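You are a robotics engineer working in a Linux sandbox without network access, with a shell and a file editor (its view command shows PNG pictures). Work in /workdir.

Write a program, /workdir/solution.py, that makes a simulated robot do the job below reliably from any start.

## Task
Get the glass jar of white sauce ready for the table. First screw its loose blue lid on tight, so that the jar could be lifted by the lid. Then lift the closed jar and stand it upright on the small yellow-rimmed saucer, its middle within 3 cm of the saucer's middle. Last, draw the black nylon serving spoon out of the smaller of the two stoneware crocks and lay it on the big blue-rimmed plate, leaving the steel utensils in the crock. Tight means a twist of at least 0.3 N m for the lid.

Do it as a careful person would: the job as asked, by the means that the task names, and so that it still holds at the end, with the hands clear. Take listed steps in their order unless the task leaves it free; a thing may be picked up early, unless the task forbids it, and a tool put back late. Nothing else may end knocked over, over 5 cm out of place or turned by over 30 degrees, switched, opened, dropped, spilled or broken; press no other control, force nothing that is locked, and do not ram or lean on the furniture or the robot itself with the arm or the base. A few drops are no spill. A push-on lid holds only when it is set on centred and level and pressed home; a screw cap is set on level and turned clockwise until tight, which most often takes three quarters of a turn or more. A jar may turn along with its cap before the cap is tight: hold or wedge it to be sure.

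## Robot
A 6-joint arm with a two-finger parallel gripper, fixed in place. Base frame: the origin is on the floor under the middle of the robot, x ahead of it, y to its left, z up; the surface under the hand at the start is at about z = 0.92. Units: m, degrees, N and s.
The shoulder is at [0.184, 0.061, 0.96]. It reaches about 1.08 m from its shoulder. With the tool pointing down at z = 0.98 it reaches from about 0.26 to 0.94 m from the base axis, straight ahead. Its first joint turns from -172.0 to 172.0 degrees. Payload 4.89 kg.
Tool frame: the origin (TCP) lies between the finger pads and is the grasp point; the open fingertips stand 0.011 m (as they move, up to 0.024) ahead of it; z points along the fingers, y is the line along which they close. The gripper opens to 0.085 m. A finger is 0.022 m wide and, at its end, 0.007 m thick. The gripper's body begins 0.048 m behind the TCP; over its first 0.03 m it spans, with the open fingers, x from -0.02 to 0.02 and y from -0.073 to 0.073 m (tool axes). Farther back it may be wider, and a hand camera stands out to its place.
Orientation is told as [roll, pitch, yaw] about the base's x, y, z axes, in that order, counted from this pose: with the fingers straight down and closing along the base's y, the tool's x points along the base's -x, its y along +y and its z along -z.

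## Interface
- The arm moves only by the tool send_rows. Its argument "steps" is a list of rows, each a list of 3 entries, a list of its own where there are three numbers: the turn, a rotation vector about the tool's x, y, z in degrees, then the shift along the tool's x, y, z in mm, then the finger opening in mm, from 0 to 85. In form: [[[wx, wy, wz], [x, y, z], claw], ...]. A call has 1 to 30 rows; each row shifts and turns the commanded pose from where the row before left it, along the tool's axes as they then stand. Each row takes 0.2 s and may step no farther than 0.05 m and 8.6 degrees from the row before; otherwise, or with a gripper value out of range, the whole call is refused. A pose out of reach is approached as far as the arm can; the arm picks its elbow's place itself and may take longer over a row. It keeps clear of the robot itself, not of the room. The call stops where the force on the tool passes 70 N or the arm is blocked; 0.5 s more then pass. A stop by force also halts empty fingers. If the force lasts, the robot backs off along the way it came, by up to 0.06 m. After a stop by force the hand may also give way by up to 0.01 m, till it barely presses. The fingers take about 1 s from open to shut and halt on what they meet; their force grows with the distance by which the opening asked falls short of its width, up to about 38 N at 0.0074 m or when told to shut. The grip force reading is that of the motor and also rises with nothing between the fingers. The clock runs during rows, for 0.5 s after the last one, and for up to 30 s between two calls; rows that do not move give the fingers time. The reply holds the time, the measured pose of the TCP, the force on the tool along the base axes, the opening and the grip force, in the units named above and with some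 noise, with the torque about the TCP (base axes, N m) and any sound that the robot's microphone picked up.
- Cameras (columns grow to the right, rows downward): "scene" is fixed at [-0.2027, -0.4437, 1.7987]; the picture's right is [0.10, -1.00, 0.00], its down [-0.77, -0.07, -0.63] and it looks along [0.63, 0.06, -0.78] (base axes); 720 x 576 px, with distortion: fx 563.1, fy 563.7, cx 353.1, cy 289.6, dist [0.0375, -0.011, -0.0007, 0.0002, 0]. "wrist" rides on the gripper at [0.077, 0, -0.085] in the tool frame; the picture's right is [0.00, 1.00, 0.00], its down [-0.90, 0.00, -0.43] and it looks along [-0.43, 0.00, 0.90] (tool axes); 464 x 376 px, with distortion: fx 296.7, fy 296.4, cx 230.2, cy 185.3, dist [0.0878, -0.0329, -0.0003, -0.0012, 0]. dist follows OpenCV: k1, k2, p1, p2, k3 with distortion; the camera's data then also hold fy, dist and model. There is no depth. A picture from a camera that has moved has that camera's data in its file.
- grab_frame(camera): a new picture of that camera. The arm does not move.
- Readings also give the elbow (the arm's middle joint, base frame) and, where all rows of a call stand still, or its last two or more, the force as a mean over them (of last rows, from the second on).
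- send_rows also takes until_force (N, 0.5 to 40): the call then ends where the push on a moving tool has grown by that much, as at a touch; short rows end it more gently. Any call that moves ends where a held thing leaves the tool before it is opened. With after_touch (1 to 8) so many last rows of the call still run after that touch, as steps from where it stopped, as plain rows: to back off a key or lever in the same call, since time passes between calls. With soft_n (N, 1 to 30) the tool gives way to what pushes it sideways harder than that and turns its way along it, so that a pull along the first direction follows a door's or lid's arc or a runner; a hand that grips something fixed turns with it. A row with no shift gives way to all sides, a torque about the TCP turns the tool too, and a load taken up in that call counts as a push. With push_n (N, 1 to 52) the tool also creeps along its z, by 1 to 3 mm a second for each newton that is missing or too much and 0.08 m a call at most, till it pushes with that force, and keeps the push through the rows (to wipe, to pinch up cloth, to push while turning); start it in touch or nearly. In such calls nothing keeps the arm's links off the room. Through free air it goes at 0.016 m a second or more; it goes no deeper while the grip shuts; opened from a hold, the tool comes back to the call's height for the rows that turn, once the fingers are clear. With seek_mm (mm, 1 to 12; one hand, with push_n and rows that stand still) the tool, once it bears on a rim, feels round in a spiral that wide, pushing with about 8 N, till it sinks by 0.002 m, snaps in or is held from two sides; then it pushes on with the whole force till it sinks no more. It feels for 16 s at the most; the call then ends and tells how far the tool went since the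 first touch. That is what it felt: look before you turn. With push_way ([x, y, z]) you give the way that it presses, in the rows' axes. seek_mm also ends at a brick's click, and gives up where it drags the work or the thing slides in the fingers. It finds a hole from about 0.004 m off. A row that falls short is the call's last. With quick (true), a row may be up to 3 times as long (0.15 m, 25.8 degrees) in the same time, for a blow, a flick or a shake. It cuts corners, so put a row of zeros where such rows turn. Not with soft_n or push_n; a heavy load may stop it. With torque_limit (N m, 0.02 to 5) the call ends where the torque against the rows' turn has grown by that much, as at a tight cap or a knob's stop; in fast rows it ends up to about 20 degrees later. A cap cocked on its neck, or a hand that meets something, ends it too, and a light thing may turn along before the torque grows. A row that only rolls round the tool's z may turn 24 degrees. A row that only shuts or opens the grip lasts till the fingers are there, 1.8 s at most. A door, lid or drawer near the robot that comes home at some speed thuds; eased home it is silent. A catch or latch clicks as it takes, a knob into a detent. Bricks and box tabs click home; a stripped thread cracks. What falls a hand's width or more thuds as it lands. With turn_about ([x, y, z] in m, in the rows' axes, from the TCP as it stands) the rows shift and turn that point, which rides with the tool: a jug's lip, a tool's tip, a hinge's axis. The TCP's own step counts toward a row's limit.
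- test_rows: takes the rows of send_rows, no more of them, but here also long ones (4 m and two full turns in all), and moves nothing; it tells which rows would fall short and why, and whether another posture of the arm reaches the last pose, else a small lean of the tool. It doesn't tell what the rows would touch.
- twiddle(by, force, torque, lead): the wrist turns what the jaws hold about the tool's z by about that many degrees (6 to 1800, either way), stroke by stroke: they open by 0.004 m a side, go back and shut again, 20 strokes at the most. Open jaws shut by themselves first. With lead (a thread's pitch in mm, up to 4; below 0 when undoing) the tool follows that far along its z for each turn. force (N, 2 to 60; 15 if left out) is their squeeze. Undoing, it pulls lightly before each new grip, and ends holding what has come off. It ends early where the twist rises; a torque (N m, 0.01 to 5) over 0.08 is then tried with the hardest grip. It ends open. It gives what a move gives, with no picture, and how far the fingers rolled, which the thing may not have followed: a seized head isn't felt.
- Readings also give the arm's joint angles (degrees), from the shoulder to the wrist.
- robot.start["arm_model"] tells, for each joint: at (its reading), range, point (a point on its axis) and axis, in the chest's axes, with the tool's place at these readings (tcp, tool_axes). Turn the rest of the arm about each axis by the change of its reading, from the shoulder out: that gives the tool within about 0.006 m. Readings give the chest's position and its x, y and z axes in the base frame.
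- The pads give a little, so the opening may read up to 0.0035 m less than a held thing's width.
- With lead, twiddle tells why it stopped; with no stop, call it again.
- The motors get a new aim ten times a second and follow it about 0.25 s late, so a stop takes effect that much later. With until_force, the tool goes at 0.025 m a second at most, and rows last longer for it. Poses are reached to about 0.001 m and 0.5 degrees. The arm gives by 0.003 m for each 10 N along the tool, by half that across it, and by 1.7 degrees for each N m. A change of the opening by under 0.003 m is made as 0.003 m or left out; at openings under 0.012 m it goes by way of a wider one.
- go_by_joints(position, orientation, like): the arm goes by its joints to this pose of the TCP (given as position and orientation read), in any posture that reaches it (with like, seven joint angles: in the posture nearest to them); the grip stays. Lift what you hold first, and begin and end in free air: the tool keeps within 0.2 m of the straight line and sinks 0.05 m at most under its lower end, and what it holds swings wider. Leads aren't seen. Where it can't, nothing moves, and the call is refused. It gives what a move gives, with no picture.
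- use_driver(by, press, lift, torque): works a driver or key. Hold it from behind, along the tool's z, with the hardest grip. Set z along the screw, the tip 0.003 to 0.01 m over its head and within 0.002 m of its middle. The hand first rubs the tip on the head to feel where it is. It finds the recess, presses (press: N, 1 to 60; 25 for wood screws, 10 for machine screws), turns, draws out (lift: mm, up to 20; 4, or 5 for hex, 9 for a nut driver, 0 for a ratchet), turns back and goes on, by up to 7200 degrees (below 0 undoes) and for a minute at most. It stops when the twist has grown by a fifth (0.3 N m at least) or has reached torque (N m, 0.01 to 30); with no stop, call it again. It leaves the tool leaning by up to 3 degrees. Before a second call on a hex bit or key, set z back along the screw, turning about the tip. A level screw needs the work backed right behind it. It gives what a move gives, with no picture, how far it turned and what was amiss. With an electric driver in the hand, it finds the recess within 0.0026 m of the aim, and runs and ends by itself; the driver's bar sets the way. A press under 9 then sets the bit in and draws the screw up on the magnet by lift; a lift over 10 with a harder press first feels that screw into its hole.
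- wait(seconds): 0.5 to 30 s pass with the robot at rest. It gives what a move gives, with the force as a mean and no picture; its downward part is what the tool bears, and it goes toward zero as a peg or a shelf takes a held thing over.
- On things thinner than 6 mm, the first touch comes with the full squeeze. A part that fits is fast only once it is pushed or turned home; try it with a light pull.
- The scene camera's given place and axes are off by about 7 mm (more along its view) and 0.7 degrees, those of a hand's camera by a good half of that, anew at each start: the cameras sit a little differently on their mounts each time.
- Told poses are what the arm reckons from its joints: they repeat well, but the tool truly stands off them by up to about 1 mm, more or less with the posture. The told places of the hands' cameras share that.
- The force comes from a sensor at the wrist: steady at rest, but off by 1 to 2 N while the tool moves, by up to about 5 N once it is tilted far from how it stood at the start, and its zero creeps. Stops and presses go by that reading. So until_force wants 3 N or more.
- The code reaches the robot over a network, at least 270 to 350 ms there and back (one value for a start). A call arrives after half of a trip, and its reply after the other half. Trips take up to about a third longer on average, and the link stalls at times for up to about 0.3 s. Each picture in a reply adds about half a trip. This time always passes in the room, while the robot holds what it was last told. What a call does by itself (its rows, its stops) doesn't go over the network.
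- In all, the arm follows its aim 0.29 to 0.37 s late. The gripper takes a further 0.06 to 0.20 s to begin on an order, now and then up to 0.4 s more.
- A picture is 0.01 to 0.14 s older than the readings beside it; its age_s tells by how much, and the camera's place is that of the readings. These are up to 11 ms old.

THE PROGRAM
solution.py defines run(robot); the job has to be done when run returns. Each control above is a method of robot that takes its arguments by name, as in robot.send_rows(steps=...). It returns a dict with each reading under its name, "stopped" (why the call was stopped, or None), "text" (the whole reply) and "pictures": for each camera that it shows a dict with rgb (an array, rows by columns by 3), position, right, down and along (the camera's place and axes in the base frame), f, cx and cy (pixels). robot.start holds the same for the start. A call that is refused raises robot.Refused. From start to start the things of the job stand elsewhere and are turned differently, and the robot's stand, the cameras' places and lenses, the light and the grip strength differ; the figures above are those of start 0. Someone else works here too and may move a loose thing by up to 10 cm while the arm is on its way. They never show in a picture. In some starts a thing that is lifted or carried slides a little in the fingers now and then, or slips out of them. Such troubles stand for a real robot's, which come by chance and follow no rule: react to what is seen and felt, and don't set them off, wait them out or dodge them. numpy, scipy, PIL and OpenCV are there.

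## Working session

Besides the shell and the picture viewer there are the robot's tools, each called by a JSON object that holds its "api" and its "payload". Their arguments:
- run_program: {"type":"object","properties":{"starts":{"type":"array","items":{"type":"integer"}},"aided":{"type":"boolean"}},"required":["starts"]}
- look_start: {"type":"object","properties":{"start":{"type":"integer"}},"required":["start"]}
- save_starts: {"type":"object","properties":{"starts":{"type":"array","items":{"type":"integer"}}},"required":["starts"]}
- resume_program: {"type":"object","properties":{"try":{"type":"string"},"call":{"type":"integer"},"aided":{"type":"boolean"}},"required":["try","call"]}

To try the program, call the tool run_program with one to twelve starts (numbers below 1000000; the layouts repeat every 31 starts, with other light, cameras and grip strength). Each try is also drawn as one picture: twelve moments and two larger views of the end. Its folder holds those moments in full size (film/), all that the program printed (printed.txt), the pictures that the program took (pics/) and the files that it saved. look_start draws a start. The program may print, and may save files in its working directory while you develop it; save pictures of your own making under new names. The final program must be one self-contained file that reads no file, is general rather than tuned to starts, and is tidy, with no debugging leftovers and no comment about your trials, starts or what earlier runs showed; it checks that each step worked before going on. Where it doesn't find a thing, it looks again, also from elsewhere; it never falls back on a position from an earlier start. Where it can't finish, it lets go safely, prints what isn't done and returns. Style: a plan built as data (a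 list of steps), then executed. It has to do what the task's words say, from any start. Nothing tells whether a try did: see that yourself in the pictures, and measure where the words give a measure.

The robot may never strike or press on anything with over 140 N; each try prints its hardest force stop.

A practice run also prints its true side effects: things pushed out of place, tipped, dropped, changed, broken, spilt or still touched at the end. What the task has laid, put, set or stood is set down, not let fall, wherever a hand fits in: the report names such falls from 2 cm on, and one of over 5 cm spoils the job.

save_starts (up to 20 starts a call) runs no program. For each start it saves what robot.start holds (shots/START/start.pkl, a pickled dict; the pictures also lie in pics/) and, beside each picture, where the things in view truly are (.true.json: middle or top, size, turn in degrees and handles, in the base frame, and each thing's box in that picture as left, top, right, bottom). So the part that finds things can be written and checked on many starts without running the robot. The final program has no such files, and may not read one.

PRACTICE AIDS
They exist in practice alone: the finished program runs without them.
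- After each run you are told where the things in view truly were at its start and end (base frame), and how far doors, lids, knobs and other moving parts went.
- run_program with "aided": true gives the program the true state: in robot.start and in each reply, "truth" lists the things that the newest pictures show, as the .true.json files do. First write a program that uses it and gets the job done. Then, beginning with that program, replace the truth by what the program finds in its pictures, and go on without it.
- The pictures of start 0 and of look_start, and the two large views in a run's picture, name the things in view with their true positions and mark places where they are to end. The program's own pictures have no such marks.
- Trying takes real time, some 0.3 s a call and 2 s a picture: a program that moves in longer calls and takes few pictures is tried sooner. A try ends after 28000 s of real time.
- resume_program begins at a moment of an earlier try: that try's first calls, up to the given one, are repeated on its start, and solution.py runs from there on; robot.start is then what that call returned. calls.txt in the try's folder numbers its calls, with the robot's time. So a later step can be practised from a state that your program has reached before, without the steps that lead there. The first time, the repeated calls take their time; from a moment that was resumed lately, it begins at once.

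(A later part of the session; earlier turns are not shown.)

```bash
cd /workdir && sed -n 1,420p src/b_vision.py
```

```text
# ---------------------------------------------------------------- seeing

# A round, upright thing: the map in which it stands out, and the lower and the upper rim of its
# outline in pictures, as (radius, height over the counter).
Shape = namedtuple("Shape", "tone lower upper")

LID = Shape("blue", (0.0294, -0.003), (0.0292, 0.0115))
HELD_LID = LID._replace(tone="glossy")          # so close to the camera, glare may turn much of it white
LID_ON_JAR = Shape("blue", (0.0294, 0.1465), (0.0292, 0.161))
JAR = Shape("labelled", (0.037, 0.004), (0.036, 0.11))     # light, blue or printed, where glare is smooth
JAR_MOUTH = Shape("bright", (0.024, 0.14), (0.024, 0.14))
SAUCER = Shape("bright", (0.0695, 0.014), (0.0695, 0.014))
PLATE = Shape("bright", (0.1215, 0.02), (0.1215, 0.02))
CROCK = Shape("tan", (0.064, 0.002), (0.066, 0.15))
BIG_CROCK = Shape("tan", (0.078, 0.002), (0.08, 0.16))

LIKELY = 0.45                           # a thing counts as seen where this share of its outline shows
STAYING = 0.06                          # a new place has to fit better by this much than the old one
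LYING_LIKELY, LYING_SURE = 0.16, 0.22   # how well the spoon's faint outline on the counter has to match
BANDS = (10, 6, 4)                      # pixels within which edges are sought, pass by pass
BLUR = 0.3                              # pixels by which a light thing spreads over a dark ground
HOLD_BIAS = np.array([0.0006, 0, 0])    # a held lid shows this much farther from the camera than it is
MOUNT_SPREAD = np.array([0.004] * 3 + [0.007] * 3)      # how far the camera may sit off (m, rad)


class View:
    """A picture of the hand's camera, as maps in which a step of 1 is a clear contrast."""

    def __init__(self, picture, camera, hand, screen):
        self.camera, self.hand = camera, hand
        self.told = Pose(np.array(picture["position"]),
                         np.column_stack([picture["right"], picture["down"], picture["along"]]))
        self.K = np.array([[picture["f"], 0, picture["cx"]], [0, picture["fy"], picture["cy"]], [0, 0, 1]])
        self.dist = np.array(picture["dist"], float)
        rgb = cv2.GaussianBlur(np.asarray(picture["rgb"], np.float32), (0, 0), 0.8)
        lit = rgb[rgb.min(2) >= np.median(rgb.min(2))] + 1
        red, green, blue = np.moveaxis(rgb / np.median(lit / lit[:, 1:2], 0), 2, 0)
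        self.maps = {"bright": np.log(rgb.max(2) + 15) / 0.45,
                     "blue": np.clip((blue - 1.08 * red - 5) / 22, 0, 1),
                     "tan": (green - blue) / (green + blue + 25) / 0.1}
        self.maps["glossy"] = np.maximum(self.maps["blue"], np.clip((rgb[..., 2] - 215) / 25, 0, 1))
        busy = grey_closing(np.minimum(np.hypot(*np.gradient(self.maps["bright"])) / 0.27, 1), 15)
        self.maps["labelled"] = grey_closing(self.maps["bright"], 5) + 2 * (self.maps["blue"] + busy)
        self.sharp = {"bright": [rgb.max(2)], "blue": [blue - red, 0.7 * blue], "tan": [green - blue]}
        self.sharp.update(glossy=self.sharp["blue"], labelled=self.sharp["bright"])
        self.size = np.array(red.shape[::-1])
        self.clear = self.clear_of(screen)

    def clear_of(self, balls):
        """Which pixels are not covered by these balls (given in the tool frame)."""
        columns, rows = np.meshgrid(*(np.arange(0, n, 4.0) for n in self.size))
        camera = seen_from(self.hand, self.pose())
        rays = self.rays(np.stack([columns, rows], -1)) @ camera.R.T
        rays /= np.linalg.norm(rays, axis=-1, keepdims=True)
        towards = balls[:, :3] - camera.p
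        covered = rays @ towards.T > np.sqrt(np.maximum(np.sum(towards ** 2, 1) - balls[:, 3] ** 2, 0))
        return cv2.dilate(covered.any(-1).astype(np.uint8), np.ones((3, 3), np.uint8)) == 0

    def pose(self, mount=None):
        """Where the camera truly was, given how it sits on its mount."""
        mount = self.camera.mount if mount is None else mount
        return Pose(self.told.p + self.told.R @ mount[:3], self.told.R @ cv2.Rodrigues(mount[3:])[0])

    def rays(self, pixels):
        flat = cv2.undistortPoints(pixels.reshape(-1, 1, 2).astype(float), self.K, self.dist).reshape(pixels.shape)
        return np.concatenate([flat, np.ones(flat.shape[:-1] + (1,))], -1)

    def project(self, points):
        """The pixels of these places; far outside the picture for places that the camera cannot see."""
        pose = self.pose()
        X, Y, Z = np.moveaxis((points - pose.p) @ pose.R, -1, 0)
        x, y = X / np.maximum(Z, 1e-3), Y / np.maximum(Z, 1e-3)
        r2 = np.minimum(x * x + y * y, 2.0)
        k1, k2, p1, p2, k3 = self.dist
        radial = 1 + r2 * (k1 + r2 * (k2 + r2 * k3))
        u = x * radial + 2 * p1 * x * y + p2 * (r2 + 2 * x * x)
        v = y * radial + 2 * p2 * x * y + p1 * (r2 + 2 * y * y)
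        return np.stack([u, v], -1) * np.diag(self.K)[:2] + self.K[:2, 2]

    def shows(self, pixels):
        inside = np.all((pixels >= 1) & (pixels < self.size - 2), -1)
        cells = (np.clip(pixels, 0, self.size - 1) / 4).astype(int)
        return inside & self.clear[cells[..., 1], cells[..., 0]]


def sample(image, pixels):
    return map_coordinates(image, [pixels[..., 1], pixels[..., 0]], order=1, mode="nearest")


def outline(shape, places, eye, count):
    """A shape's outline at each place, as seen from the eye.

    Gives, for each of its points, the spot on the axis, the way out from it, the radius there
    and whether it does lie on the outline.
    """
    (r0, z0), (r1, z1) = shape.lower, shape.upper
    offset = (eye - places)[:, None]
    distance, facing = np.hypot(offset[..., 0], offset[..., 1]), np.arctan2(offset[..., 1], offset[..., 0])
    tangent = np.arccos(np.minimum(r1 / np.maximum(distance, 1e-6), 1))
    around = np.linspace(-np.pi, np.pi, count, endpoint=False) + 0 * tangent
    levels = np.linspace(0, 1, int(count * (z1 - z0) / (8 * r1)) + 2)[1:-1] + 0 * tangent
    angles = facing + np.hstack([around, tangent + 0 * levels, -tangent + 0 * levels])
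    share = np.hstack([np.abs(around) >= tangent, levels, levels])
    counts = np.hstack([np.ones(around.shape, bool)] + [(distance > 2 * r1) & (levels > 0)] * 2)
    axis = places[:, None] + (COUNTER_Z + z0 + share * (z1 - z0))[..., None] * UP
    return axis, np.stack([np.cos(angles), np.sin(angles), 0 * angles], -1), r0 + share * (r1 - r0), counts


def likeness(shape, views, places, band, doubt):
    """For each place, the share of the shape's outline there that the pictures bear out."""
    support, seen = np.zeros(len(places)), np.zeros(len(places))
    for view in views:
        middles = view.project(places + (COUNTER_Z + shape.lower[1]) * UP)
        near = np.flatnonzero(np.all(np.abs(middles - view.size / 2) < 0.7 * view.size, 1))
        axis, out, radius, counts = outline(shape, places[near], view.pose().p, 32)
        inner, outer = (view.project(axis + (radius + step)[..., None] * out) for step in (-band, band))
        counts &= view.shows(inner) & view.shows(outer)
        tone = view.maps[shape.tone]
        support[near] += np.sum(counts * np.clip(sample(tone, inner) - sample(tone, outer), -1, 1), 1)
        seen[near] += counts.sum(1)
    return support / (seen + doubt)


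def grid(middle, reach, step):
    x, y = np.meshgrid(*[np.arange(-reach, reach + step / 2, step)] * 2)
    return at(middle, 0) + np.column_stack([x.ravel(), y.ravel(), 0 * x.ravel()])[np.hypot(x, y).ravel() <= reach]


Edges = namedtuple("Edges", "view rays z radius")


def edges(shape, view, place, band):
    """The steepest steps in the picture across the shape's outline, within a band of pixels."""
    eye = view.pose().p
    axis, out, radius, counts = (part[0] for part in outline(shape, place[None], eye, 120))
    steps = np.linspace(-band, band, 41) * np.linalg.norm(axis - eye, axis=1).mean() / view.K[0, 0]
    pixels = view.project(axis[:, None] + (radius[:, None] + steps)[..., None] * out[:, None])
    images = view.sharp[shape.tone] if band == BANDS[-1] else [view.maps[shape.tone]]
    drop = np.max([-np.gradient(sample(image, pixels), axis=1) for image in images], 0)
    peak = np.argmax(drop, 1)
    weights = np.maximum(drop - 0.6 * drop.max(1, keepdims=True), 0) * (np.abs(np.arange(41) - peak[:, None]) < 50 / band)
    tone = sample(view.maps[shape.tone], pixels)
    counts &= view.shows(pixels).all(1) & (peak > 1) & (peak < 39) & (np.ptp(tone, axis=1) > 0.3) & weights.any(1)
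    found = np.sum(pixels * weights[..., None], 1)[counts] / weights[counts].sum(1, keepdims=True)
    rays = view.rays(found) if len(found) else np.zeros((0, 3))
    return Edges(view, rays, axis[counts, 2] - place[2], radius[counts])


def misfit(found, place, mount=None):
    """By how many pixels these edges lie outside the outline of a shape at that place."""
    pose = found.view.pose(mount)
    rays = found.rays @ pose.R.T
    depth = (found.z + place[2] - pose.p[2]) / rays[:, 2]
    spots = pose.p + depth[:, None] * rays - place
    out = spots[:, :2] / np.hypot(spots[:, :1], spots[:, 1:2])
    slant = np.hypot(1, np.sum(out * rays[:, :2], 1) / rays[:, 2])
    return (np.hypot(spots[:, 0], spots[:, 1]) - found.radius) / slant * found.view.K[0, 0] / depth - BLUR


def robust_fit(residuals, first, scale):
    return least_squares(residuals, first, loss="cauchy", f_scale=0.7, x_scale=scale).x


def polish(shape, views, place, free=2):
    """Fit a shape's place (with three free values: its height too) to the edges in the pictures."""
    place = np.array(place, float)
    for band in BANDS:
        found = [edges(shape, view, place, band) for view in views]
        if sum(len(part.z) for part in found) < 20:
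            return None if band == BANDS[0] else place
        place[:free] = robust_fit(lambda x: np.concatenate([misfit(part, np.r_[x, place[free:]]) for part in found]),
                                  place[:free], 0.001)
    return place


def centre_of_rings(shape, views, place):
    """The place about which the rings of a jar, seen from straight above, run most truly."""
    spokes = np.array([heading(angle) for angle in range(0, 360, 5)])
    rings = np.arange(0.018, 0.04, 0.0004)[:, None, None] * spokes + (COUNTER_Z + shape.upper[1]) * UP
    for reach, step in ((0.007, 0.001), (0.001, 0.0002)):
        places = grid(place, reach, step)
        tones = sample(views[0].maps[shape.tone], views[0].project(places[:, None, None] + rings))
        steps = np.clip(np.diff(tones, axis=1), -0.3, 0.3)
        place = places[np.argmax(np.sum(steps.mean(2) ** 2, 1))]
    return place


def locate(shape, views, near):
    """The place of a thing that is thought to stand near the given one; None if it does not show."""
    places = grid(near, 0.13, 0.004)
    scores = likeness(shape, views, places, 0.006, doubt=8)
    if scores.max() < LIKELY:
        return None
    best = np.argmax(scores + STAYING * (np.linalg.norm(places - at(near, 0), axis=1) < 0.007))
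    return (centre_of_rings if shape is JAR_MOUTH else polish)(shape, views, places[best])


def find_crocks(views, foot):
    """The two crocks by name, told apart by which size fits where; empty unless both show."""
    places = grid(foot, 1.05, 0.008)
    small, big = (likeness(shape, views, places, 0.007, doubt=14) for shape in (CROCK, BIG_CROCK))
    here = np.linalg.norm(places - places[np.argmax(small + big)], axis=1) < 0.1
    small, big = max((small * here, big * ~here), (small * ~here, big * here),
                     key=lambda pair: pair[0].max() + pair[1].max())
    found = {"crock": polish(CROCK, views, places[np.argmax(small)]),
             "big crock": polish(BIG_CROCK, views, places[np.argmax(big)])}
    return found if min(small.max(), big.max()) > LIKELY and all(p is not None for p in found.values()) else {}


def on_counter(places, wall):
    return np.abs((places - wall[0]) @ wall[1] - COUNTER_DEPTH / 2) < COUNTER_DEPTH / 2


def find_thing(shape, views, foot, wall, crocks, needed):
    """Search the whole counter, but for where the crocks stand, for a shape."""
    places = grid(foot, 1.0, 0.008)
    places = places[on_counter(places, wall) & (cdist(places, crocks).min(1) > 0.06 + shape.lower[0])]
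    scores = likeness(shape, views, places, 0.007, doubt=14)
    return polish(shape, views, places[np.argmax(scores)]) if scores.max() > needed else None


def lid_in_hand(view, depth=None):
    """The middle of the held lid's top in the tool frame, or None; more exact where its depth there is given."""
    upright = Pose(at((0, 0), COUNTER_Z + LID_HEIGHT), TOOL_DOWN)
    camera = seen_from(view.hand, view.told)
    view = copy(view)
    view.hand, view.told = upright, Pose(upright.p + upright.R @ camera.p, upright.R @ camera.R)
    view.clear = view.clear_of(np.array([[0, y, 0.008, 0.015] for y in (-0.036, 0.036)]))
    depths = np.arange(-0.02, 0.018, 0.002) if depth is None else [depth]
    places = np.vstack([grid((0, 0), 0.014, 0.002) - z * UP for z in depths])
    scores = likeness(HELD_LID, [view], places, 0.003, doubt=4)
    place = polish(HELD_LID, [view], places[np.argmax(scores)], free=3 if depth is None else 2)
    return None if scores.max() < LIKELY or place is None else upright.R.T @ place + HOLD_BIAS


def spoon_likeness(views, bowls, axes, band):
    """How well the pictures bear out a black spoon with its bowl at each place and with these axes."""
    angles = np.linspace(0, 2 * np.pi, 20, endpoint=False)
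    circle = np.column_stack([np.cos(angles), np.sin(angles)])
    support, seen = 0.0, 0.0
    for view in views:
        middle = view.project(bowls)[:, None]
        spans = np.swapaxes(axes, 1, 2) * BOWL_HALF[:, None]
        spans = (view.project(bowls[:, None] + spans) - view.project(bowls[:, None] - spans)) / 2
        ellipse = np.linalg.cholesky(np.swapaxes(spans, 1, 2) @ spans + 1e-6 * np.eye(2))
        rim, out = circle @ np.swapaxes(ellipse, 1, 2), circle @ np.linalg.inv(ellipse)
        out /= np.linalg.norm(out, axis=2, keepdims=True)
        inner = middle + rim * (1 - np.minimum(0.7, band / np.sum(rim * out, 2, keepdims=True)))
        outer = middle + rim + band * out
        handle = view.project(bowls[:, None] - np.array([0.05, 0.058, 0.066])[:, None] * axes[:, None, :, 0])
        across = spans[:, :1, ::-1] * [1, -1] / np.linalg.norm(spans[:, :1], axis=2, keepdims=True)
        across *= band + 0.2 * np.linalg.norm(across @ ellipse, axis=2, keepdims=True)
        inner, outer = np.hstack([inner, handle, handle]), np.hstack([outer, handle + across, handle - across])
        counts = view.shows(inner) & view.shows(outer)
        tone = view.maps["bright"]
        support += np.sum(counts * np.tanh(sample(tone, outer) - sample(tone, inner)), 1)
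        seen += counts.sum(1)
    return support / np.maximum(seen, 20 * len(views))


def refit_spoon(views, spoon, spread=0.003):
    """Improve a spoon's pose by trying ever smaller changes to it; gives the score too."""
    chance = np.random.default_rng(0)
    for scale in np.geomspace(1, 0.1, 14):
        changes = chance.normal(size=(400, 6)) * scale * spread * [1, 1, 1, 60, 25, 25]
        changes[0] = 0
        bowls = spoon.p + changes[:, :3]
        axes = spoon.R @ Rotation.from_rotvec(changes[:, 3:]).as_matrix()
        scores = spoon_likeness(views, bowls, axes, band=2.0)
        spoon = Pose(bowls[np.argmax(scores)], axes[np.argmax(scores)])
    return scores.max(), spoon


def find_spoon(views, crock):
    """The black spoon that leans in the crock: the middle of its bowl and its axes (length, width, face)."""
    places = grid(crock, 0.12, 0.005)
    leaning = (places - crock) * (1 + CROCK_FLOOR_RADIUS / np.linalg.norm(places - crock + 1e-6, axis=1)[:, None])
    reach = SPOON_LENGTH - BOWL_HALF[0]
    rise = np.sqrt(reach ** 2 - np.sum(leaning ** 2, 1))[:, None] * UP
    bowls = places + rise + (COUNTER_Z + 0.008) * UP
    upright = np.array([basis(axis, np.array([1.0, 0, 0])) for axis in leaning + rise])
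    tries = [(bowls + lift * UP, upright @ turn([1, 0, 0], roll)) for roll in range(0, 180, 20) for lift in (0, 0.01)]
    bowls, axes = (np.concatenate(part) for part in zip(*tries))
    scores = spoon_likeness(views, bowls, axes, band=4.0)
    fits = []
    for _ in range(3):
        best = np.argmax(scores)
        fits.append(refit_spoon(views, Pose(bowls[best], axes[best]), spread=0.005))
        scores[np.linalg.norm(bowls - bowls[best], axis=1) < 0.025] = -1
    score, spoon = max(fits, key=lambda fit: fit[0])
    return spoon if score > LIKELY + 0.1 else None


def edge_field(image, faint):
    """Where an image has sharp edges and which way they run, whichever side of them is the lighter."""
    along_rows, along_columns = np.gradient(image)
    slope = along_columns + 1j * along_rows
    return (slope ** 2 / (np.abs(slope) ** 2 + faint ** 2)).astype(np.complex64)


def lying(bowl, angle):
    return Pose(bowl, basis(heading(angle), heading(angle + 90)))


def under_spoon(spoon, places):
    """Which of the places lie under the bowl, and which under the handle, of a spoon that lies flat."""
    along, across = (places - spoon.p) @ spoon.R[:, 0], np.abs((places - spoon.p) @ spoon.R[:, 1])
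    return (np.hypot(along / BOWL_HALF[0], across / BOWL_HALF[1]) < 1,
            (along < -BOWL_HALF[0]) & (along > BOWL_HALF[0] - SPOON_LENGTH)
            & (across < np.where(along < -SHAFT_END, GRIP_HALF, SHAFT_HALF)))


def find_spoon_on_plate(view, plate):
    """The spoon whose shape best covers what is dark on the white plate; None if it is not there."""
    places = grid(plate, PLATE.upper[0] - 0.01, 0.002) + (COUNTER_Z + PLATE.upper[1] + 0.006) * UP
    places = places[view.shows(view.project(places))]
    tones = sample(view.maps["bright"], view.project(places))
    dark = tones < np.median(tones) - 1.1
    if dark.sum() < 250:
        return None

    def overlap(spoon):
        covered = np.logical_or(*under_spoon(spoon, places))
        return np.sum(covered & dark) / np.sum(covered | dark)

    middle = places[dark].mean(0)
    angle = bearing(np.linalg.eigh(np.cov(places[dark].T))[1][:, -1])
    spoon = max((lying(middle + shift * heading(way), way) for way in (angle, angle + 180)
                 for shift in np.arange(-0.05, SPOON_LENGTH, 0.003)), key=overlap)
    return spoon if overlap(spoon) > LIKELY else None


def find_spoon_on_counter(view, near, wall):
    """The spoon where it lies on the counter, told from the dark wood by its sharp outline.

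    The picture is straightened as if seen from above; bowl and handle are tried at every place and turn.
    Gives the best match and its pose.
    """
    cells = np.stack(np.meshgrid(*[0.002 * np.arange(-192, 192)] * 2, [0.0]), -1)[:, :, 0]
    places = at(near, COUNTER_Z + 0.006) + cells
    pixels = view.project(places)
    field = on_counter(places, wall) * view.shows(pixels) * edge_field(sample(view.maps["bright"], pixels), 0.08)
    field = fft2(field - gaussian_filter(field, 5))
    finds = []
    for angle in range(0, 360, 2):
        spoon = lying(SPOON_MIDDLE * heading(angle), angle)
        stencils = [edge_field(cv2.GaussianBlur(np.float32(part), (0, 0), 0.6), 0.2)
                    for part in under_spoon(spoon, cells)]
        scores = np.min([ifft2(field * fft2(np.fft.ifftshift(stencil)).conj()).real / np.abs(stencil).sum()
                         for stencil in stencils], 0)
        finds.append((scores.max(), shifted(spoon, places.reshape(-1, 3)[np.argmax(scores)])))
    return max(finds, key=lambda find: find[0])


class Camera:
    """The hand's camera, and what is known of how it sits on its mount."""

    def __init__(self, robot, arm):
        self.robot, self.arm = robot, arm
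        self.mount = np.zeros(6)

    def look(self, load=()):
        picture = self.robot.grab_frame(camera="wrist")["pictures"]["wrist"]
        return View(picture, self, self.arm.pose, np.vstack([hand_balls(self.arm.width)[:-2], *load]))

    def calibrate(self, views, near):
        """Fit the mount and the lid's place to views of the lid from several sides; gives that place."""
        def residuals(x):
            return np.concatenate([misfit(part, at(x[6:], 0), x[:6]) for part in found] + [x[:6] / MOUNT_SPREAD])

        before, places = self.mount, [locate(LID, [view], near) for view in views]
        if all(place is not None for place in places):
            x = np.r_[before, np.mean(places, 0)[:2]]
            for band in BANDS:
                found = [edges(LID, view, place, band) for view, place in zip(views, places)]
                x = robust_fit(residuals, least_squares(residuals, x, x_scale=0.001).x, 0.001)
                self.mount, places = x[:6], [at(x[6:], 0)] * len(views)
            misfits = [np.abs(misfit(part, places[0])) for part in found]
            if all(np.sum(part < 1) > 50 for part in misfits) and np.all(np.abs(self.mount) < 5 * MOUNT_SPREAD):
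                return places[0]
        self.mount = before
        raise Setback("the views of the lid do not agree")
```

```bash
cd /workdir && sed -n 1,400p src/c_job.py
```

```text
# ---------------------------------------------------------------- moving about the room

SPARE = 0.03                            # a way that keeps this clear of everything is good enough
SLIGHT_RISK = 0.3                       # a less handy way has to be safer by this much
NO_LOAD = np.zeros((0, 4))
YAWS = sorted(range(-160, 181, 20), key=abs)

# Sweeps of the counter: how far out, how sure a find has to be, and each picture's bearing and lean.
SWEEPS = [(0.62, 0.6, [(28, -7), (0, -7), (-28, -7), (-12, -28), (12, -28)]),
          (0.62, 0.55, [(56, -7), (14, 10), (-14, 10), (-56, -7)]),
          (0.75, 0.38, [(offset, -7) for offset in (-70, -42, -14, 14, 42, 70)])]


class Job:
    """What the steps share: the arm, the camera, where things were last seen and what is held."""

    def __init__(self, robot):
        self.arm = Arm(robot)
        self.camera = Camera(robot, self.arm)
        self.foot = self.arm.linkage.foot
        scene = robot.start["pictures"]["scene"]
        watched = scene["position"] + scene["along"] * (COUNTER_Z - scene["position"][2]) / scene["along"][2]
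        self.work_bearing = bearing(watched - self.foot)
        self.places, self.lost, self.crock_views = {}, set(), []
        self.held, self.load, self.taken_at = None, NO_LOAD, None
        self.spoon = None               # the spoon's pose in the tool frame, once it has been taken

    def side(self):
        """The bearing on which the hand's camera stands now."""
        return bearing(self.arm.aim.R[:, 0])

    def sides(self, near=None):
        """Bearings for the hand's camera, the handiest first."""
        first = self.side() if near is None else bearing(self.foot - near)
        return [first + offset for offset in YAWS]

    def wall(self):
        """A place on the wall behind the crocks, and the way out from it."""
        crock = self.places["crock"]
        out = unit(np.cross(UP, self.places["big crock"] - crock))
        out *= np.sign(out @ (self.foot - crock))
        return crock - WALL_GAP * out, out

    def room_gap(self, balls, ignore):
        """How near the balls come to the things in the room."""
        p, least = balls[:, :3], np.full(len(balls), np.inf)
        for name, place in self.places.items():
            for part, radius, bottom, top in BULK.get(name, ()):
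                if part not in ignore:
                    aside = np.hypot(*(p - place)[:, :2].T) - radius
                    over = np.maximum(p[:, 2] - COUNTER_Z - top, COUNTER_Z + bottom - p[:, 2])
                    outside = np.hypot(np.maximum(aside, 0), np.maximum(over, 0))
                    least = np.minimum(least, outside + np.minimum(np.maximum(aside, over), 0))
        if "crock" in self.places and "big crock" in self.places:
            place, out = self.wall()
            before = (p - place) @ out
            least = np.minimum(least, np.minimum(before, np.maximum(before - MUGS_DEPTH, MUGS_Z - p[:, 2])))
        return np.min(least - balls[:, 3])

    def free_round(self, place):
        """How far the counter is bare round a place on it."""
        wall, out = self.wall()
        return min(self.room_gap(np.array([[*at(place, COUNTER_Z + 0.005), 0]]), ()),
                   COUNTER_DEPTH - (place - wall) @ out)

    def room(self, pose, joints, ignore):
        """The least gap that arm, hand and load keep at a pose; a joint near its end counts as a small gap."""
        links, wrist = self.arm.linkage.balls(joints)
        carried = placed(self.load, pose)
        hand = placed(hand_balls(self.arm.opening / 1000), pose)
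        to_links = cdist(carried[:, :3], links[:, :3]) - carried[:, 3:] - links[:, 3]
        to_counter = np.min(np.vstack([hand[6:], wrist]) @ [0, 0, 1, -1]) - COUNTER_Z
        return min(self.room_gap(np.vstack([hand, wrist, links, carried]), ignore), to_links.min(initial=np.inf),
                   3 * to_counter, SPARE * self.arm.linkage.play(joints) / 12)

    def risk(self, poses, joints, ignore, limit, least_room=0.0):
        """How much the poses eat into the spare room (counted up to the limit), and the joints at the last."""
        total = 0.0
        for pose in poses:
            joints = self.arm.linkage.inverse(pose, joints)
            room = -np.inf if joints is None else self.room(pose, joints, ignore)
            total += max(0.0, 1 - room / SPARE) ** 2
            if room < least_room or total >= limit:
                return np.inf, None
        return total, joints

    def routes(self, goal):
        """Ways to the goal: over the jar, high over the crocks, low under the robot's head, or direct.

        Where there is no room to turn the long spoon on the way, it goes over the goal first and turns there.
        """
        start, slow = self.arm.aim, dict(step=0.02, swing=5.0) if self.held else {}
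        vias = [(raised(start, z), raised(goal, z)) for z in (TRAVEL_Z, TRAVEL_Z + 0.04, HIGH_Z)]
        vias += [(at_height(start, TRAVEL_Z), at_height(goal, TRAVEL_Z)), (start, goal)]
        for first, second in vias[-1:] if self.held == "jar" else vias:
            for long_way in (False, True):
                yield (line(start, first, **slow) + line(first, second, long_way=long_way, around=self.foot, **slow)
                       + line(second, goal, **slow))
        if self.held == "spoon":
            for first, second in vias[:3]:
                yield polyline([start, first, Pose(second.p, first.R), second, goal], **slow)

    def approach(self, options, ignore=(), ignore_there=()):
        """Go to the first pose of the safest option (each a list of poses to come); gives its number."""
        arm, best, choice = self.arm, np.inf, None
        least_room = min(0.0, self.room(arm.aim, arm.joints, ignore) - 0.004)
        for number, poses in enumerate(options):
            work = polyline(poses)
            for route in self.routes(poses[0]):
                on_way, joints = self.risk(route, arm.joints, ignore, best, least_room)
                if joints is None:
                    continue
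                there, joints = self.risk(work, joints, ignore + ignore_there, best)
                if joints is None:
                    break
                if on_way + there < best and arm.can_follow(route + work):
                    best, choice = on_way + there - SLIGHT_RISK, (number, route)
                if best <= there:
                    break
            if best <= 0:
                break
        if choice is None:
            raise NoWay("there is no clear way for the arm")
        arm.follow(choice[1])
        return choice[0]

    def rise(self):
        """Straight up to the travelling height, or as far as the arm reaches."""
        arm = self.arm
        for _ in range(2):
            way = line(arm.aim, raised(arm.aim, TRAVEL_Z), step=0.015)
            joints = [arm.linkage.inverse(pose, arm.joints) for pose in way]
            if not arm.send([pose for pose, q in zip(way, joints) if q is not None and arm.linkage.play(q) > 6]):
                break

    def grip(self, name, widths, load):
        """Shut the fingers and check that they have met a thing of the right width."""
        self.arm.fingers(SHUT)
        if not widths[0] < self.arm.width < widths[1]:
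            raise Setback(f"the fingers did not get hold of the {name}")
        self.held, self.load, self.taken_at = name, load, self.arm.pose

    def release(self, *openings):
        for opening in openings or (OPEN,):
            self.arm.fingers(opening)
        self.held, self.load = None, NO_LOAD

    # ------------------------------------------------------------ looking for things

    def survey(self, shapes, crocks_too=False):
        """Sweep the counter with the hand's camera, ever wider, until all these things are found."""
        views, missing = [], dict(shapes)
        for reach, needed, stands in SWEEPS:
            for offset, lean in stands:
                spot = self.foot + reach * heading(self.work_bearing + offset)
                with suppress(Setback):
                    self.approach([[camera_over(spot + 0.33 * heading(side), COUNTER_Z + 0.47, side, lean)]
                                   for side in self.sides(spot)[:9]])
                    views.append(self.camera.look(self.load))
            if crocks_too and not self.note_crocks(views):
                continue
            crocks_too, crocks = False, [self.places["crock"], self.places["big crock"]]
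            for name, shape in list(missing.items()):
                place = find_thing(shape, views, self.foot, self.wall(), crocks, needed)
                if place is not None:
                    self.places[name] = place
                    del missing[name]
            if not missing:
                return
        raise Setback("could not find the " + ("crocks" if crocks_too else ", the ".join(missing)))

    def note_crocks(self, views):
        found = find_crocks(views, self.foot)
        if found:
            self.places.update(found)
            self.crock_views = views
        return bool(found)

    def where(self, name, shape):
        if name in self.lost:
            self.survey({name: shape})
            self.lost.remove(name)
        return self.places[name]

    def sight(self, name, shape, stands, within=0.008, **planning):
        """Find a thing afresh from a stand over it; follow it, or look round, if it has been moved.

        `stands` gives the options for looking at a place. The result is the last picture.
        """
        offsets = [0.09 * heading(self.side() + angle) for angle in (180, 0, 90, 270)]
        place = self.where(name, shape)
        for _ in range(8):
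            self.approach(stands(place), **planning)
            view = self.camera.look(self.load)
            found = locate(shape, [view], self.places[name])
            if found is not None:
                self.places[name] = found
                if gap(found, place) < within:
                    return view
                place = found
            elif offsets:
                place = self.places[name] + offsets.pop(0)
            else:
                break
        self.lost.add(name)
        raise Setback(f"the {name} is not where it was")

    def sight_from_above(self, name, shape, within):
        def stands(place):
            return [[camera_over(place + short * heading(side), COUNTER_Z + 0.34, side, lean)]
                    for short, lean in ((0, 10), (0.12, -10), (0.22, -20)) for side in self.sides()]

        return self.sight(name, shape, stands, within)

    def confirm(self, name, shape):
        """A last look before the hand closes in: the thing has to be where it was. Gives picture and place."""
        view = self.camera.look(self.load)
        found = locate(shape, [view], self.places[name])
        if found is None or gap(found, self.places[name]) > 0.009:
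            raise Setback(f"the {name} has been moved")
        return view, found


# ---------------------------------------------------------------- the steps

LID_WIDTHS, HANDLE_WIDTHS = (0.054, 0.066), (0.0012, 0.02)
LID_LOAD = np.array([[0, 0, 0.01, 0.033]])
JAR_LOAD = beads(-0.01 * UP, -0.115 * UP, 5, 0.042)
SPOON_LOAD = np.vstack([beads([-0.02, 0, 0], [0.02, 0, 0], 2, 0.027),
                        beads([-0.05, 0, 0], [BOWL_HALF[0] - SPOON_LENGTH, 0, 0], 12, 0.012)])
# The lid has about a millimetre of play on the neck: where it meets the rim, it is tried along a spiral.
SEEKING = [0.00075 * np.sqrt(k) * heading(137.5 * k) for k in range(18)]
NUDGE, STROKES = 15, (13, 8, 4)         # the lid is turned by nudges, so many in one go as there is room for
MOST_TURNING = 580
JAR_LIFT = 0.038


def look_around(job):
    arm = job.arm
    job.release()
    if arm.linkage.inverse(arm.pose, arm.joints) is None or not 0 < arm.joints[3] < 180:
        way = job.work_bearing
        arm.change_posture(Pose(at(job.foot + 0.46 * heading(way), COUNTER_Z + 0.35), down(way + 180)),
                           [way - 17] + WORK_POSTURE[1:])
    job.survey({"plate": PLATE, "saucer": SAUCER, "jar": JAR, "lid": LID}, crocks_too=True)


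def calibrate_camera(job):
    """Look at the lid from all round, which shows how the camera sits on the hand."""
    views = [job.sight_from_above("lid", LID, within=0.03)]
    lid = job.places["lid"]
    for offset, z, lean, roll in ((110, 0.36, 22, 14), (-110, 0.31, 14, -14)):
        job.approach([[camera_over(lid, COUNTER_Z + z, side + offset, lean, roll)] for side in job.sides(lid)])
        views.append(job.camera.look())
    job.approach([[Pose(at(lid, COUNTER_Z + 0.05), down(side))] for side in job.sides(lid)])
    views.append(job.camera.look())
    job.places["lid"] = job.camera.calibrate(views, lid)
    job.note_crocks(job.crock_views)


def dishes_under_lid(job):
    return tuple(name for name in ("plate", "saucer")
                 if gap(job.places["lid"], job.places[name]) < BULK[name][0][1] + LID_RADIUS - 0.005)


def take_lid(job, leans=(0,)):
    """Take the lid from above, with the fingertips just clear of what it lies on."""
    arm, grasp_z = job.arm, COUNTER_Z + fingertips(2 * LID_RADIUS) + 0.002
    dishes = dishes_under_lid(job)

    def stands(place):
        return [[Pose(at(place, z), down(side, lean)) for z in (COUNTER_Z + 0.06, grasp_z)]
                for lean in leans for side in job.sides(place)]

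    arm.fingers(76)
    job.sight("lid", LID, stands, within=0.01, ignore=dishes)
    arm.go(Pose(at(job.places["lid"], COUNTER_Z + 0.05), arm.aim.R))
    if arm.feel((grasp_z - arm.aim.p[2]) * UP, force=5):
        if arm.pose.p[2] > grasp_z + (0.025 if dishes else 0.004):
            raise Setback("the fingers came down on something")
        arm.go(shifted(arm.pose, 0.005 * UP))
    job.grip("lid", LID_WIDTHS, LID_LOAD)


def barest_spot(job):
    """Where the counter is barest, among the things of the job and well out from the wall."""
    wall, out = job.wall()
    spots = grid(np.mean([job.places[name] for name in ("plate", "saucer", "jar")], 0), 0.22, 0.02)
    return max(spots[(spots - wall) @ out > 0.33], key=job.free_round)


def set_lid_aside(job):
    arm, spot = job.arm, barest_spot(job)
    job.approach([[Pose(at(spot, COUNTER_Z + 0.06), turn(UP, yaw) @ arm.aim.R)] for yaw in YAWS])
    arm.feel(-0.05 * UP, force=4)
    job.release(76)
    job.places["lid"] = spot
    job.rise()


def move_lid_into_open(job):
    arm, stand = job.arm, job.arm.aim
    take_lid(job, leans=(0, -15, -30, -45))
    arm.go(at_height(arm.aim, COUNTER_Z + 0.065), step=0.015)
    with suppress(NoWay):
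        job.approach([[stand]], ignore=dishes_under_lid(job))
    set_lid_aside(job)


def lid_lies_open(job):
    """Touch the middle of the lid with the shut fingers: they go deeper if its hollow side is up."""
    arm, lid, top = job.arm, job.places["lid"], COUNTER_Z + LID_HEIGHT + fingertips(0)
    arm.fingers(4)
    job.approach([[Pose(at(lid, z), down(side)) for z in (top + 0.015, top - 0.007)] for side in job.sides(lid)])
    met = arm.feel(-0.022 * UP, force=3, step=0.002)
    arm.go(at_height(arm.aim, top + 0.02))
    job.release()
    if not met:
        job.confirm("lid", LID)
    return not met


def turn_lid_over(job):
    """Tip the lid onto its edge, then drag that edge over the counter so that it swivels on in the fingers."""
    arm, hold = job.arm, np.array([0.007, 0, 0.014])

    def tipping(side, last_lean):
        way = [(0, 0.009, -40), (0, 0.05, -40), (0.02, 0.05, last_lean), (0.02, 0.03, last_lean),
               (0.005, 0.025, last_lean), (-0.02, 0.02, last_lean)]
        return [Pose(at(job.places["lid"] + ahead * heading(side), COUNTER_Z + z) - down(side, lean) @ hold,
                     down(side, lean)) for ahead, z, lean in way]

    plans = [tipping(side, lean) for lean in (65, 55) for side in job.sides()]
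    poses = plans[job.approach([[shifted(plan[0], 0.05 * UP)] + plan for plan in plans])]
    job.confirm("lid", LID)
    arm.go(poses[0], step=0.008)
    job.grip("lid", LID_WIDTHS, LID_LOAD)
    arm.follow(polyline(poses, step=0.006, swing=6))
    job.release(72)
    job.rise()


def have_lid_top_up(job):
    """A lid that has fallen may lie on a dish, in a tight corner, or on its top."""
    for _ in range(6):
        job.sight_from_above("lid", LID, within=0.03)
        with suppress(NoWay):
            if not dishes_under_lid(job):
                if not lid_lies_open(job):
                    return
                if job.free_round(job.places["lid"]) > LID_RADIUS + 0.05:
                    turn_lid_over(job)
                    continue
        move_lid_into_open(job)
    raise Setback("the lid does not lie top up on the counter")


def pick_up_lid(job):
    try:
        take_lid(job)
    except NoWay:
        move_lid_into_open(job)
        raise
    job.rise()


def set_lid_on_jar(job):
    """First touch the jar's rim off centre: the lid is seated once it goes well deeper than that."""
    arm, rim_z = job.arm, COUNTER_Z + LID_PERCHED_HEIGHT

    def stands(place):
        return [[camera_over(place, COUNTER_Z + 0.33, side), Pose(at(place, rim_z + 0.027), down(side)),
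                 Pose(at(place, rim_z - 0.008), down(side))] for side in job.sides()]

    def held_at(view, depth=None):
        found = lid_in_hand(view, depth)
        if found is None:
            raise Setback("the lid does not show between the fingers", resume=have_lid_top_up)
        if found[2] < -0.008:
            raise Setback("the lid has slid far up the fingers", resume=have_lid_top_up)
        return found

    def over_jar(height):
        R = down(job.side())
        return Pose(at(job.places["jar"] - R @ hold, rim_z + height), R)

    def touch(height, aside):
        arm.follow(polyline([arm.aim, raised(arm.aim, rim_z + height), shifted(over_jar(height), aside)], step=0.01))
        if not arm.feel((hold[2] - 0.015 - height) * UP, force=4, step=0.002):
            raise Setback("the lid did not meet the jar")
        return arm.pose.p[2] - rim_z

    job.sight("jar", JAR, stands, within=0.02, ignore=("jar",))
    hold = held_at(job.sight("jar", JAR_MOUTH, stands, within=0.004, ignore=("jar",)))
    arm.go(over_jar(0.034), step=0.02)
    job.confirm("jar", JAR)
    met = touch(0.022, 0.005 * arm.aim.R[:, 1])
    # The touch tells how deep the lid is held, unless it is held so high that a fingertip met the rim.
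```

```bash
cd /workdir && sed -n 400,761p src/c_job.py
```

```text
    # The touch tells how deep the lid is held, unless it is held so high that a fingertip met the rim.
    by_fingertip = met < fingertips(2 * LID_RADIUS) - LID_HEIGHT + 0.0015
    hold = held_at(job.camera.look(), depth=None if by_fingertip else met)
    if not any(touch(met + 0.004, aside) < min(met, hold[2]) - 0.005 for aside in SEEKING):
        raise Setback("the lid does not go over the jar's neck", resume=have_lid_top_up)
    if gap(held_at(job.camera.look(), depth=hold[2]), hold) > 0.0028:
        raise Setback("the lid has slid in the fingers")
    job.release()
    job.places["lid"] = job.places["jar"]
    job.rise()


def sight_loose_lid(job):
    """Look for the lid on the jar, if need be all over the counter; failing that, for the jar without it."""
    for _ in range(2):
        with suppress(Setback):
            return job.sight_from_above("jar", LID_ON_JAR, within=0.006)
    job.sight_from_above("jar", JAR, within=0.02)
    raise Setback("the lid is not on the jar", resume=have_lid_top_up)


def reach_round_lid(job, options):
    """Bring the open hand over the lid on the jar, ready for the best of the options; gives its poses."""
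    jar, above = job.places["jar"], COUNTER_Z + LID_RESTING_HEIGHT + 0.03
    poses = options[job.approach([[at_height(plan[0], above)] + plan for plan in options], ignore=("jar", "saucer"))]
    seen = job.confirm("jar", LID_ON_JAR)[1]
    if gap(seen, jar) > 0.0025:
        job.places["jar"] = seen
        job.arm.go(shifted(job.arm.aim, seen - jar))
    return poses


def lift_by_lid(job, grasp_z):
    """Grip the lid on the jar and lift it; the weight tells whether the jar has come along."""
    arm = job.arm
    empty = arm.burden()
    if arm.feel((grasp_z - arm.aim.p[2]) * UP, force=6):
        raise Setback("the fingers came down on the lid")
    job.grip("jar", LID_WIDTHS, placed(JAR_LOAD, Pose(np.zeros(3), arm.aim.R.T)))
    arm.go(shifted(arm.aim, JAR_LIFT * UP), step=0.008)
    if arm.burden() - empty < 3:
        job.held, job.load = "lid", LID_LOAD
    return job.held == "jar"


def take_lid_off(job):
    sight_loose_lid(job)
    grasp = at(job.places["jar"], COUNTER_Z + LID_RESTING_HEIGHT + 0.007)
    reach_round_lid(job, [[Pose(grasp, down(side))] for side in job.sides(grasp)])
    if lift_by_lid(job, grasp[2]):
        raise Setback("the lid is stuck askew on the jar")
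    set_lid_aside(job)


def screw_lid_tight(job):
    """Bear on the lid with the palm, which pins the jar to the counter, and turn until it is tight."""
    arm, turned = job.arm, 0
    palm_z = COUNTER_Z + CLOSED_JAR_HEIGHT - PALM

    def strokes(jar):
        plans = [[Pose(at(jar, palm_z), down(side - nudge * NUDGE)) for nudge in range(nudges + 1)]
                 for nudges in STROKES for side in job.sides(jar)]
        return [plan + [raised(plan[-1], TRAVEL_Z)] for plan in plans]

    while turned < MOST_TURNING:
        sight_loose_lid(job)
        nudges = len(reach_round_lid(job, strokes(job.places["jar"]))) - 2
        if not arm.feel((palm_z - 0.008 - arm.aim.p[2]) * UP, force=5) or arm.pose.p[2] > palm_z + 0.02:
            raise Setback("the palm did not come to lie on the lid")
        rest, twists = arm.twist, [0.0]
        askew = arm.pose.p[2] > palm_z + 0.006 or arm.press(PALM_PUSH)
        while not askew and len(twists) <= nudges and min(twists[-2:]) < TIGHT:
            askew = arm.press(PALM_PUSH, NUDGE, rows=3)
            twists.append(arm.twist - rest)
        arm.press(2)
        job.rise()
        if askew:
            take_lid_off(job)
            raise Setback("the lid sat askew", resume=have_lid_top_up)
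        if min(twists[-2:]) >= TIGHT:
            return
        turned += nudges * NUDGE
    raise Setback(f"the lid takes no more than {max(twists):.2f} N m")


def over_saucer(job, hand, place, yaw=0):
    """The hand's pose once it has been swung round the robot's foot to that place."""
    sweep = bearing(place - job.foot) - bearing(hand.p - job.foot)
    return Pose(at(place, hand.p[2]), turn(UP, sweep + yaw) @ hand.R)


def lift_jar(job):
    job.sight_from_above("saucer", SAUCER, within=0.03)
    job.sight_from_above("jar", LID_ON_JAR, within=0.006)
    grasp = at(job.places["jar"], COUNTER_Z + CLOSED_JAR_HEIGHT - 0.004)
    lifts = [Pose(grasp + JAR_LIFT * UP, down(side, lean)) for lean in (0, -15, -30) for side in job.sides(grasp)]
    reach_round_lid(job, [[Pose(grasp, lift.R), lift, over_saucer(job, lift, job.places["saucer"])] for lift in lifts])
    if not lift_by_lid(job, grasp[2]):
        set_lid_aside(job)
        raise Setback("the lid came off the jar", resume=have_lid_top_up)


def stand_jar_on_saucer(job):
    arm = job.arm
    job.sight("saucer", SAUCER, lambda place: [[over_saucer(job, arm.aim, place, yaw)] for yaw in YAWS],
              within=0.005, ignore=("jar", "saucer"))
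    if not arm.feel(-(JAR_LIFT + 0.005) * UP, force=5, step=0.002):
        raise Setback("the jar did not meet the saucer")
    job.release()
    job.places["jar"] = at(arm.pose.p, 0)
    job.rise()


def check_jar(job):
    view = job.sight_from_above("jar", LID_ON_JAR, within=0.02)
    saucer = locate(SAUCER, [view], job.places["saucer"])
    if saucer is None or gap(saucer, job.places["jar"]) > 0.014:
        raise Setback("the jar is not in the middle of the saucer", resume=lift_jar)
    job.places["saucer"] = saucer


def spoon_grasp(spoon, roll):
    """The hand's pose on the spoon's neck, leaning back towards the bowl; rolled by 0 or 180, on its flat sides."""
    axis, width, _ = (spoon.R @ turn([1, 0, 0], roll)).T
    R = tool_axes(np.cos(np.radians(35)) * width - np.sin(np.radians(35)) * axis, -axis)
    return Pose(spoon.p - (NECK + 0.01 * abs(heading(roll)[1])) * axis - 0.010 * R[:, 2], R)


def drawing(spoon, hand):
    """Poses that draw the spoon up along itself over the crock's rim, leaning it towards the hand."""
    axis = spoon.R[:, 0]
    to_rim = (spoon.p[2] - COUNTER_Z - SMALL_CROCK_HEIGHT) / axis[2]
    rim, inside = spoon.p - to_rim * axis, SPOON_LENGTH - BOWL_HALF[0] - to_rim
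    pivot = np.cross(hand.R[:, 2], axis)
    return [swung(shifted(hand, share * (inside + 0.035) * axis), rim, turn(pivot, lean))
            for share, lean in ((0, 0), (0.25, 0), (0.5, 6), (0.75, 14), (1, 22))]


def hold_spoon(job, in_hand):
    job.grip("spoon", HANDLE_WIDTHS, placed(SPOON_LOAD, in_hand))
    job.spoon = in_hand


def look_into_crock(job):
    """Pictures of the small crock's utensils from the open side, and the black spoon among them."""
    crock, out = job.places["crock"], job.wall()[1]
    away = np.sign(np.cross(out, crock - job.places["big crock"])[2])
    target, views = at(crock, COUNTER_Z + 0.265), []
    for angles in ((5, 30, 55), (-20, 70), (18, 42)):
        for angle in angles:
            way = heading(bearing(out) + away * angle)
            with suppress(Setback):
                job.approach([[camera_facing(target + far * way + 0.075 * UP, target)] for far in (0.32, 0.37)])
                views.append(job.camera.look())
        spoon = find_spoon(views, crock) if len(views) > 1 else None
        if spoon is not None:
            return views, spoon
        if job.spoon is not None:
            raise Setback("the spoon is no longer in the crock", resume=pick_up_fallen_spoon)
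    job.survey({}, crocks_too=True)
    raise Setback("could not see the black spoon in the crock")


def reach_for_spoon(job, spoon):
    """Bring the hand before the spoon, if it can be from the room and along its flat sides; gives the roll."""
    for rolls in ((0, 180), range(30, 360, 30)):
        rolls = sorted(rolls, key=lambda roll: spoon_grasp(spoon, roll).R[:, 2] @ job.wall()[1])
        grasps = [spoon_grasp(spoon, roll) for roll in rolls]
        with suppress(Setback):
            return rolls[job.approach([[backed(grasp, 0.17)] + drawing(spoon, grasp) for grasp in grasps],
                                      ignore_there=("utensils", "crock"))]
    raise Setback("the hand cannot get at the spoon")


def grip_spoon(job):
    arm = job.arm
    views, spoon = look_into_crock(job)
    arm.fingers(40)
    roll = reach_for_spoon(job, spoon)
    arm.go(backed(spoon_grasp(spoon, roll), 0.09), step=0.02)
    views.append(job.camera.look())
    spoon = refit_spoon(views, spoon)[1]
    if spoon_likeness(views[-1:], spoon.p[None], spoon.R[None], band=3.0)[0] < 0.3:
        raise Setback("the spoon does not stand between the fingers")
    grasp = spoon_grasp(spoon, roll)
    arm.go(backed(grasp, 0.05), step=0.02)
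    if arm.feel(0.05 * grasp.R[:, 2], force=5, step=0.005):
        raise Setback("the fingers met something on the way to the spoon")
    hold_spoon(job, seen_from(grasp, spoon))


def draw_spoon(job):
    arm, hand = job.arm, job.taken_at
    poses = drawing(Pose(hand.p + hand.R @ job.spoon.p, hand.R @ job.spoon.R), hand)
    arm.follow(polyline([arm.aim] + poses[1:], step=0.012))
    arm.go(shifted(arm.aim, 0.15 * job.wall()[1]), step=0.02)
    if arm.width < HANDLE_WIDTHS[0]:
        raise Setback("the spoon is no longer in the fingers")


def look_on_plate(job):
    view = job.sight_from_above("plate", PLATE, within=0.02)
    return find_spoon_on_plate(view, job.places["plate"])


def look_on_counter(job, near, height):
    job.approach([[camera_over(near + short * heading(side), COUNTER_Z + height, side, lean)]
                  for short, lean in ((0.13, 0), (0.25, -10)) for side in job.sides()])
    return find_spoon_on_counter(job.camera.look(), near, job.wall())


def along_spoon(spoon, from_bowl=SPOON_MIDDLE):
    """The place on the counter under the spoon's handle, so far from the middle of its bowl."""
    return at(spoon.p - from_bowl * spoon.R[:, 0], 0)


def search_counter(job):
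    """Look over the counter before the crocks and round the plate, and more closely at each likely spot."""
    crock, plate = job.places["crock"], job.places["plate"]
    before, along = crock + 0.2 * job.wall()[1], 0.2 * unit(job.places["big crock"] - crock)
    finds = [(0.0, None)]
    for near in (before, plate, before - along, before + along, before - 2 * along, plate - along):
        with suppress(Setback):
            finds.append(look_on_counter(job, along_spoon(look_on_counter(job, near, 0.46)[1]), 0.39))
        if finds[-1][0] > LYING_SURE:
            break
    score, spoon = max(finds, key=lambda find: find[0])
    if score < LYING_LIKELY:
        raise Setback("could not find the spoon", resume=grip_spoon)
    return spoon


def pick_up_fallen_spoon(job):
    """A spoon that has slipped out of the fingers lies flat somewhere: take it from above, by its edges."""
    if job.held:
        return
    job.release()
    arm, spoon = job.arm, look_on_plate(job) or search_counter(job)
    arm.fingers(36)
    grasp_z = COUNTER_Z + fingertips(0) + 0.001
    grasps = [Pose(at(along_spoon(spoon, from_bowl), grasp_z), down(bearing(end * spoon.R[:, 0])))
              for from_bowl in (0.1, 0.07, 0.14, 0.2, 0.24) for end in (1, -1)]
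    on_plate = gap(along_spoon(spoon, 0.1), job.places["plate"]) < BULK["plate"][0][1]
    job.approach([[shifted(grasp, 0.05 * UP), grasp] for grasp in grasps], ignore=("plate",) * on_plate)
    if arm.feel(-0.056 * UP, force=4):
        arm.go(shifted(arm.pose, 0.003 * UP))
    hold_spoon(job, seen_from(arm.pose, raised(spoon, arm.pose.p[2] - 0.02)))
    job.rise()


def laying(job, plate, way, roll):
    """The hand's pose with the spoon on the plate, its bowl on the bearing `way`."""
    axis = job.spoon.R[:, 0]
    lying = basis(heading(way) + 0.05 * UP, -UP) @ turn([1, 0, 0], roll)
    R = lying @ basis(axis, UP).T
    neck = at(plate + 0.042 * heading(way), COUNTER_Z + PLATE_FLOOR + 0.02)
    return Pose(neck - R @ (job.spoon.p - NECK * axis), R)


def lay_spoon_on_plate(job):
    arm = job.arm
    outward = bearing(job.where("plate", PLATE) - job.foot)
    on_edge = abs(job.spoon.R[1, 2]) > 0.7
    ways = [(outward + offset, roll) for offset in YAWS for roll in ((25, -25) if on_edge else (0,))]

    def stands(place):
        lays = [laying(job, place, way, roll) for way, roll in ways]
        return [[shifted(lay, 0.12 * UP), lay, backed(lay, 0.08)] for lay in lays]

    job.sight("plate", PLATE, stands, within=0.012, ignore=("plate",))
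    arm.go(shifted(arm.aim, -0.04 * UP), step=0.01)
    if not arm.feel(-0.09 * UP, force=3):
        raise Setback("the spoon did not meet the plate")
    job.release(14, 22, 32)
    arm.go(backed(arm.aim, 0.06), step=0.006)
    job.rise()
    job.release()


def check_spoon(job):
    spoon = look_on_plate(job)
    if spoon is None or gap(along_spoon(spoon), job.places["plate"]) > 0.08:
        raise Setback("the spoon does not lie on the plate", resume=pick_up_fallen_spoon)


# ---------------------------------------------------------------- the plan

# A step that needs something in the hand names the step that fetches it.
Step = namedtuple("Step", "task action fetch", defaults=[None])

PLAN = [
    Step("find the things", look_around),
    Step("calibrate the hand's camera", calibrate_camera),
    Step("have the lid lie top up", have_lid_top_up),
    Step("pick up the lid", pick_up_lid, fetch=have_lid_top_up),
    Step("set the lid on the jar", set_lid_on_jar, fetch=have_lid_top_up),
    Step("screw the lid tight", screw_lid_tight),
    Step("lift the jar", lift_jar),
    Step("stand the jar on the saucer", stand_jar_on_saucer, fetch=lift_jar),
    Step("check the jar on the saucer", check_jar),
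    Step("take hold of the black spoon", grip_spoon),
    Step("draw the spoon out of the crock", draw_spoon, fetch=grip_spoon),
    Step("have the spoon in the hand", pick_up_fallen_spoon),
    Step("lay the spoon on the plate", lay_spoon_on_plate, fetch=pick_up_fallen_spoon),
    Step("check the spoon on the plate", check_spoon),
]
TRIES = 4


def put_down(job):
    """Set what is held down where it was taken (the spoon: straight down), and let go."""
    arm = job.arm
    if job.held != "spoon":
        with suppress(Setback):
            job.approach([[shifted(job.taken_at, JAR_LIFT * UP)]], ignore=("jar", "saucer") * (job.held == "jar"))
    arm.feel((COUNTER_Z - arm.aim.p[2]) * UP, force=5)
    job.release()


def recover(job, let_go):
    """After a setback: notice an empty hand, let go if need be, and get clear of the work."""
    arm = job.arm
    if job.held:
        arm.fingers(SHUT)
        if arm.width < (HANDLE_WIDTHS if job.held == "spoon" else LID_WIDTHS)[0]:
            job.places[job.held] = at(arm.pose.p, 0)
            job.held, job.load = None, NO_LOAD
        elif let_go or job.held == "jar":
            put_down(job)
    if not job.held:
        upright = arm.aim.R[2, 2] < -0.9
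        job.release(OPEN if upright else max(arm.opening, 40))
        if not upright:
            arm.go(backed(arm.aim, 0.1), step=0.02)
    job.rise()


def run(robot):
    job, setbacks, number = Job(robot), Counter(), 0
    actions = [step.action for step in PLAN]
    troubles = (Setback, robot.Refused, ValueError)     # the last: a fit to a picture that breaks down
    while number < len(PLAN):
        step = PLAN[number]
        try:
            step.action(job)
            number += 1
        except troubles as setback:
            print(f"{step.task}: {setback}")
            setbacks[step] += 1
            giving_up = setbacks[step] >= TRIES
            number = actions.index(getattr(setback, "resume", None) or step.action)
            fetch = PLAN[number].fetch
            try:
                recover(job, let_go=giving_up or not fetch)
            except troubles as trouble:
                print(f"getting clear: {trouble}")
            if fetch and not job.held:
                number = actions.index(fetch)
            if giving_up:
                print("Not done: " + "; ".join(step.task for step in PLAN[number:]) + ".")
                return
    print("Done: the closed jar stands on the saucer and the black spoon lies on the plate.")
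```

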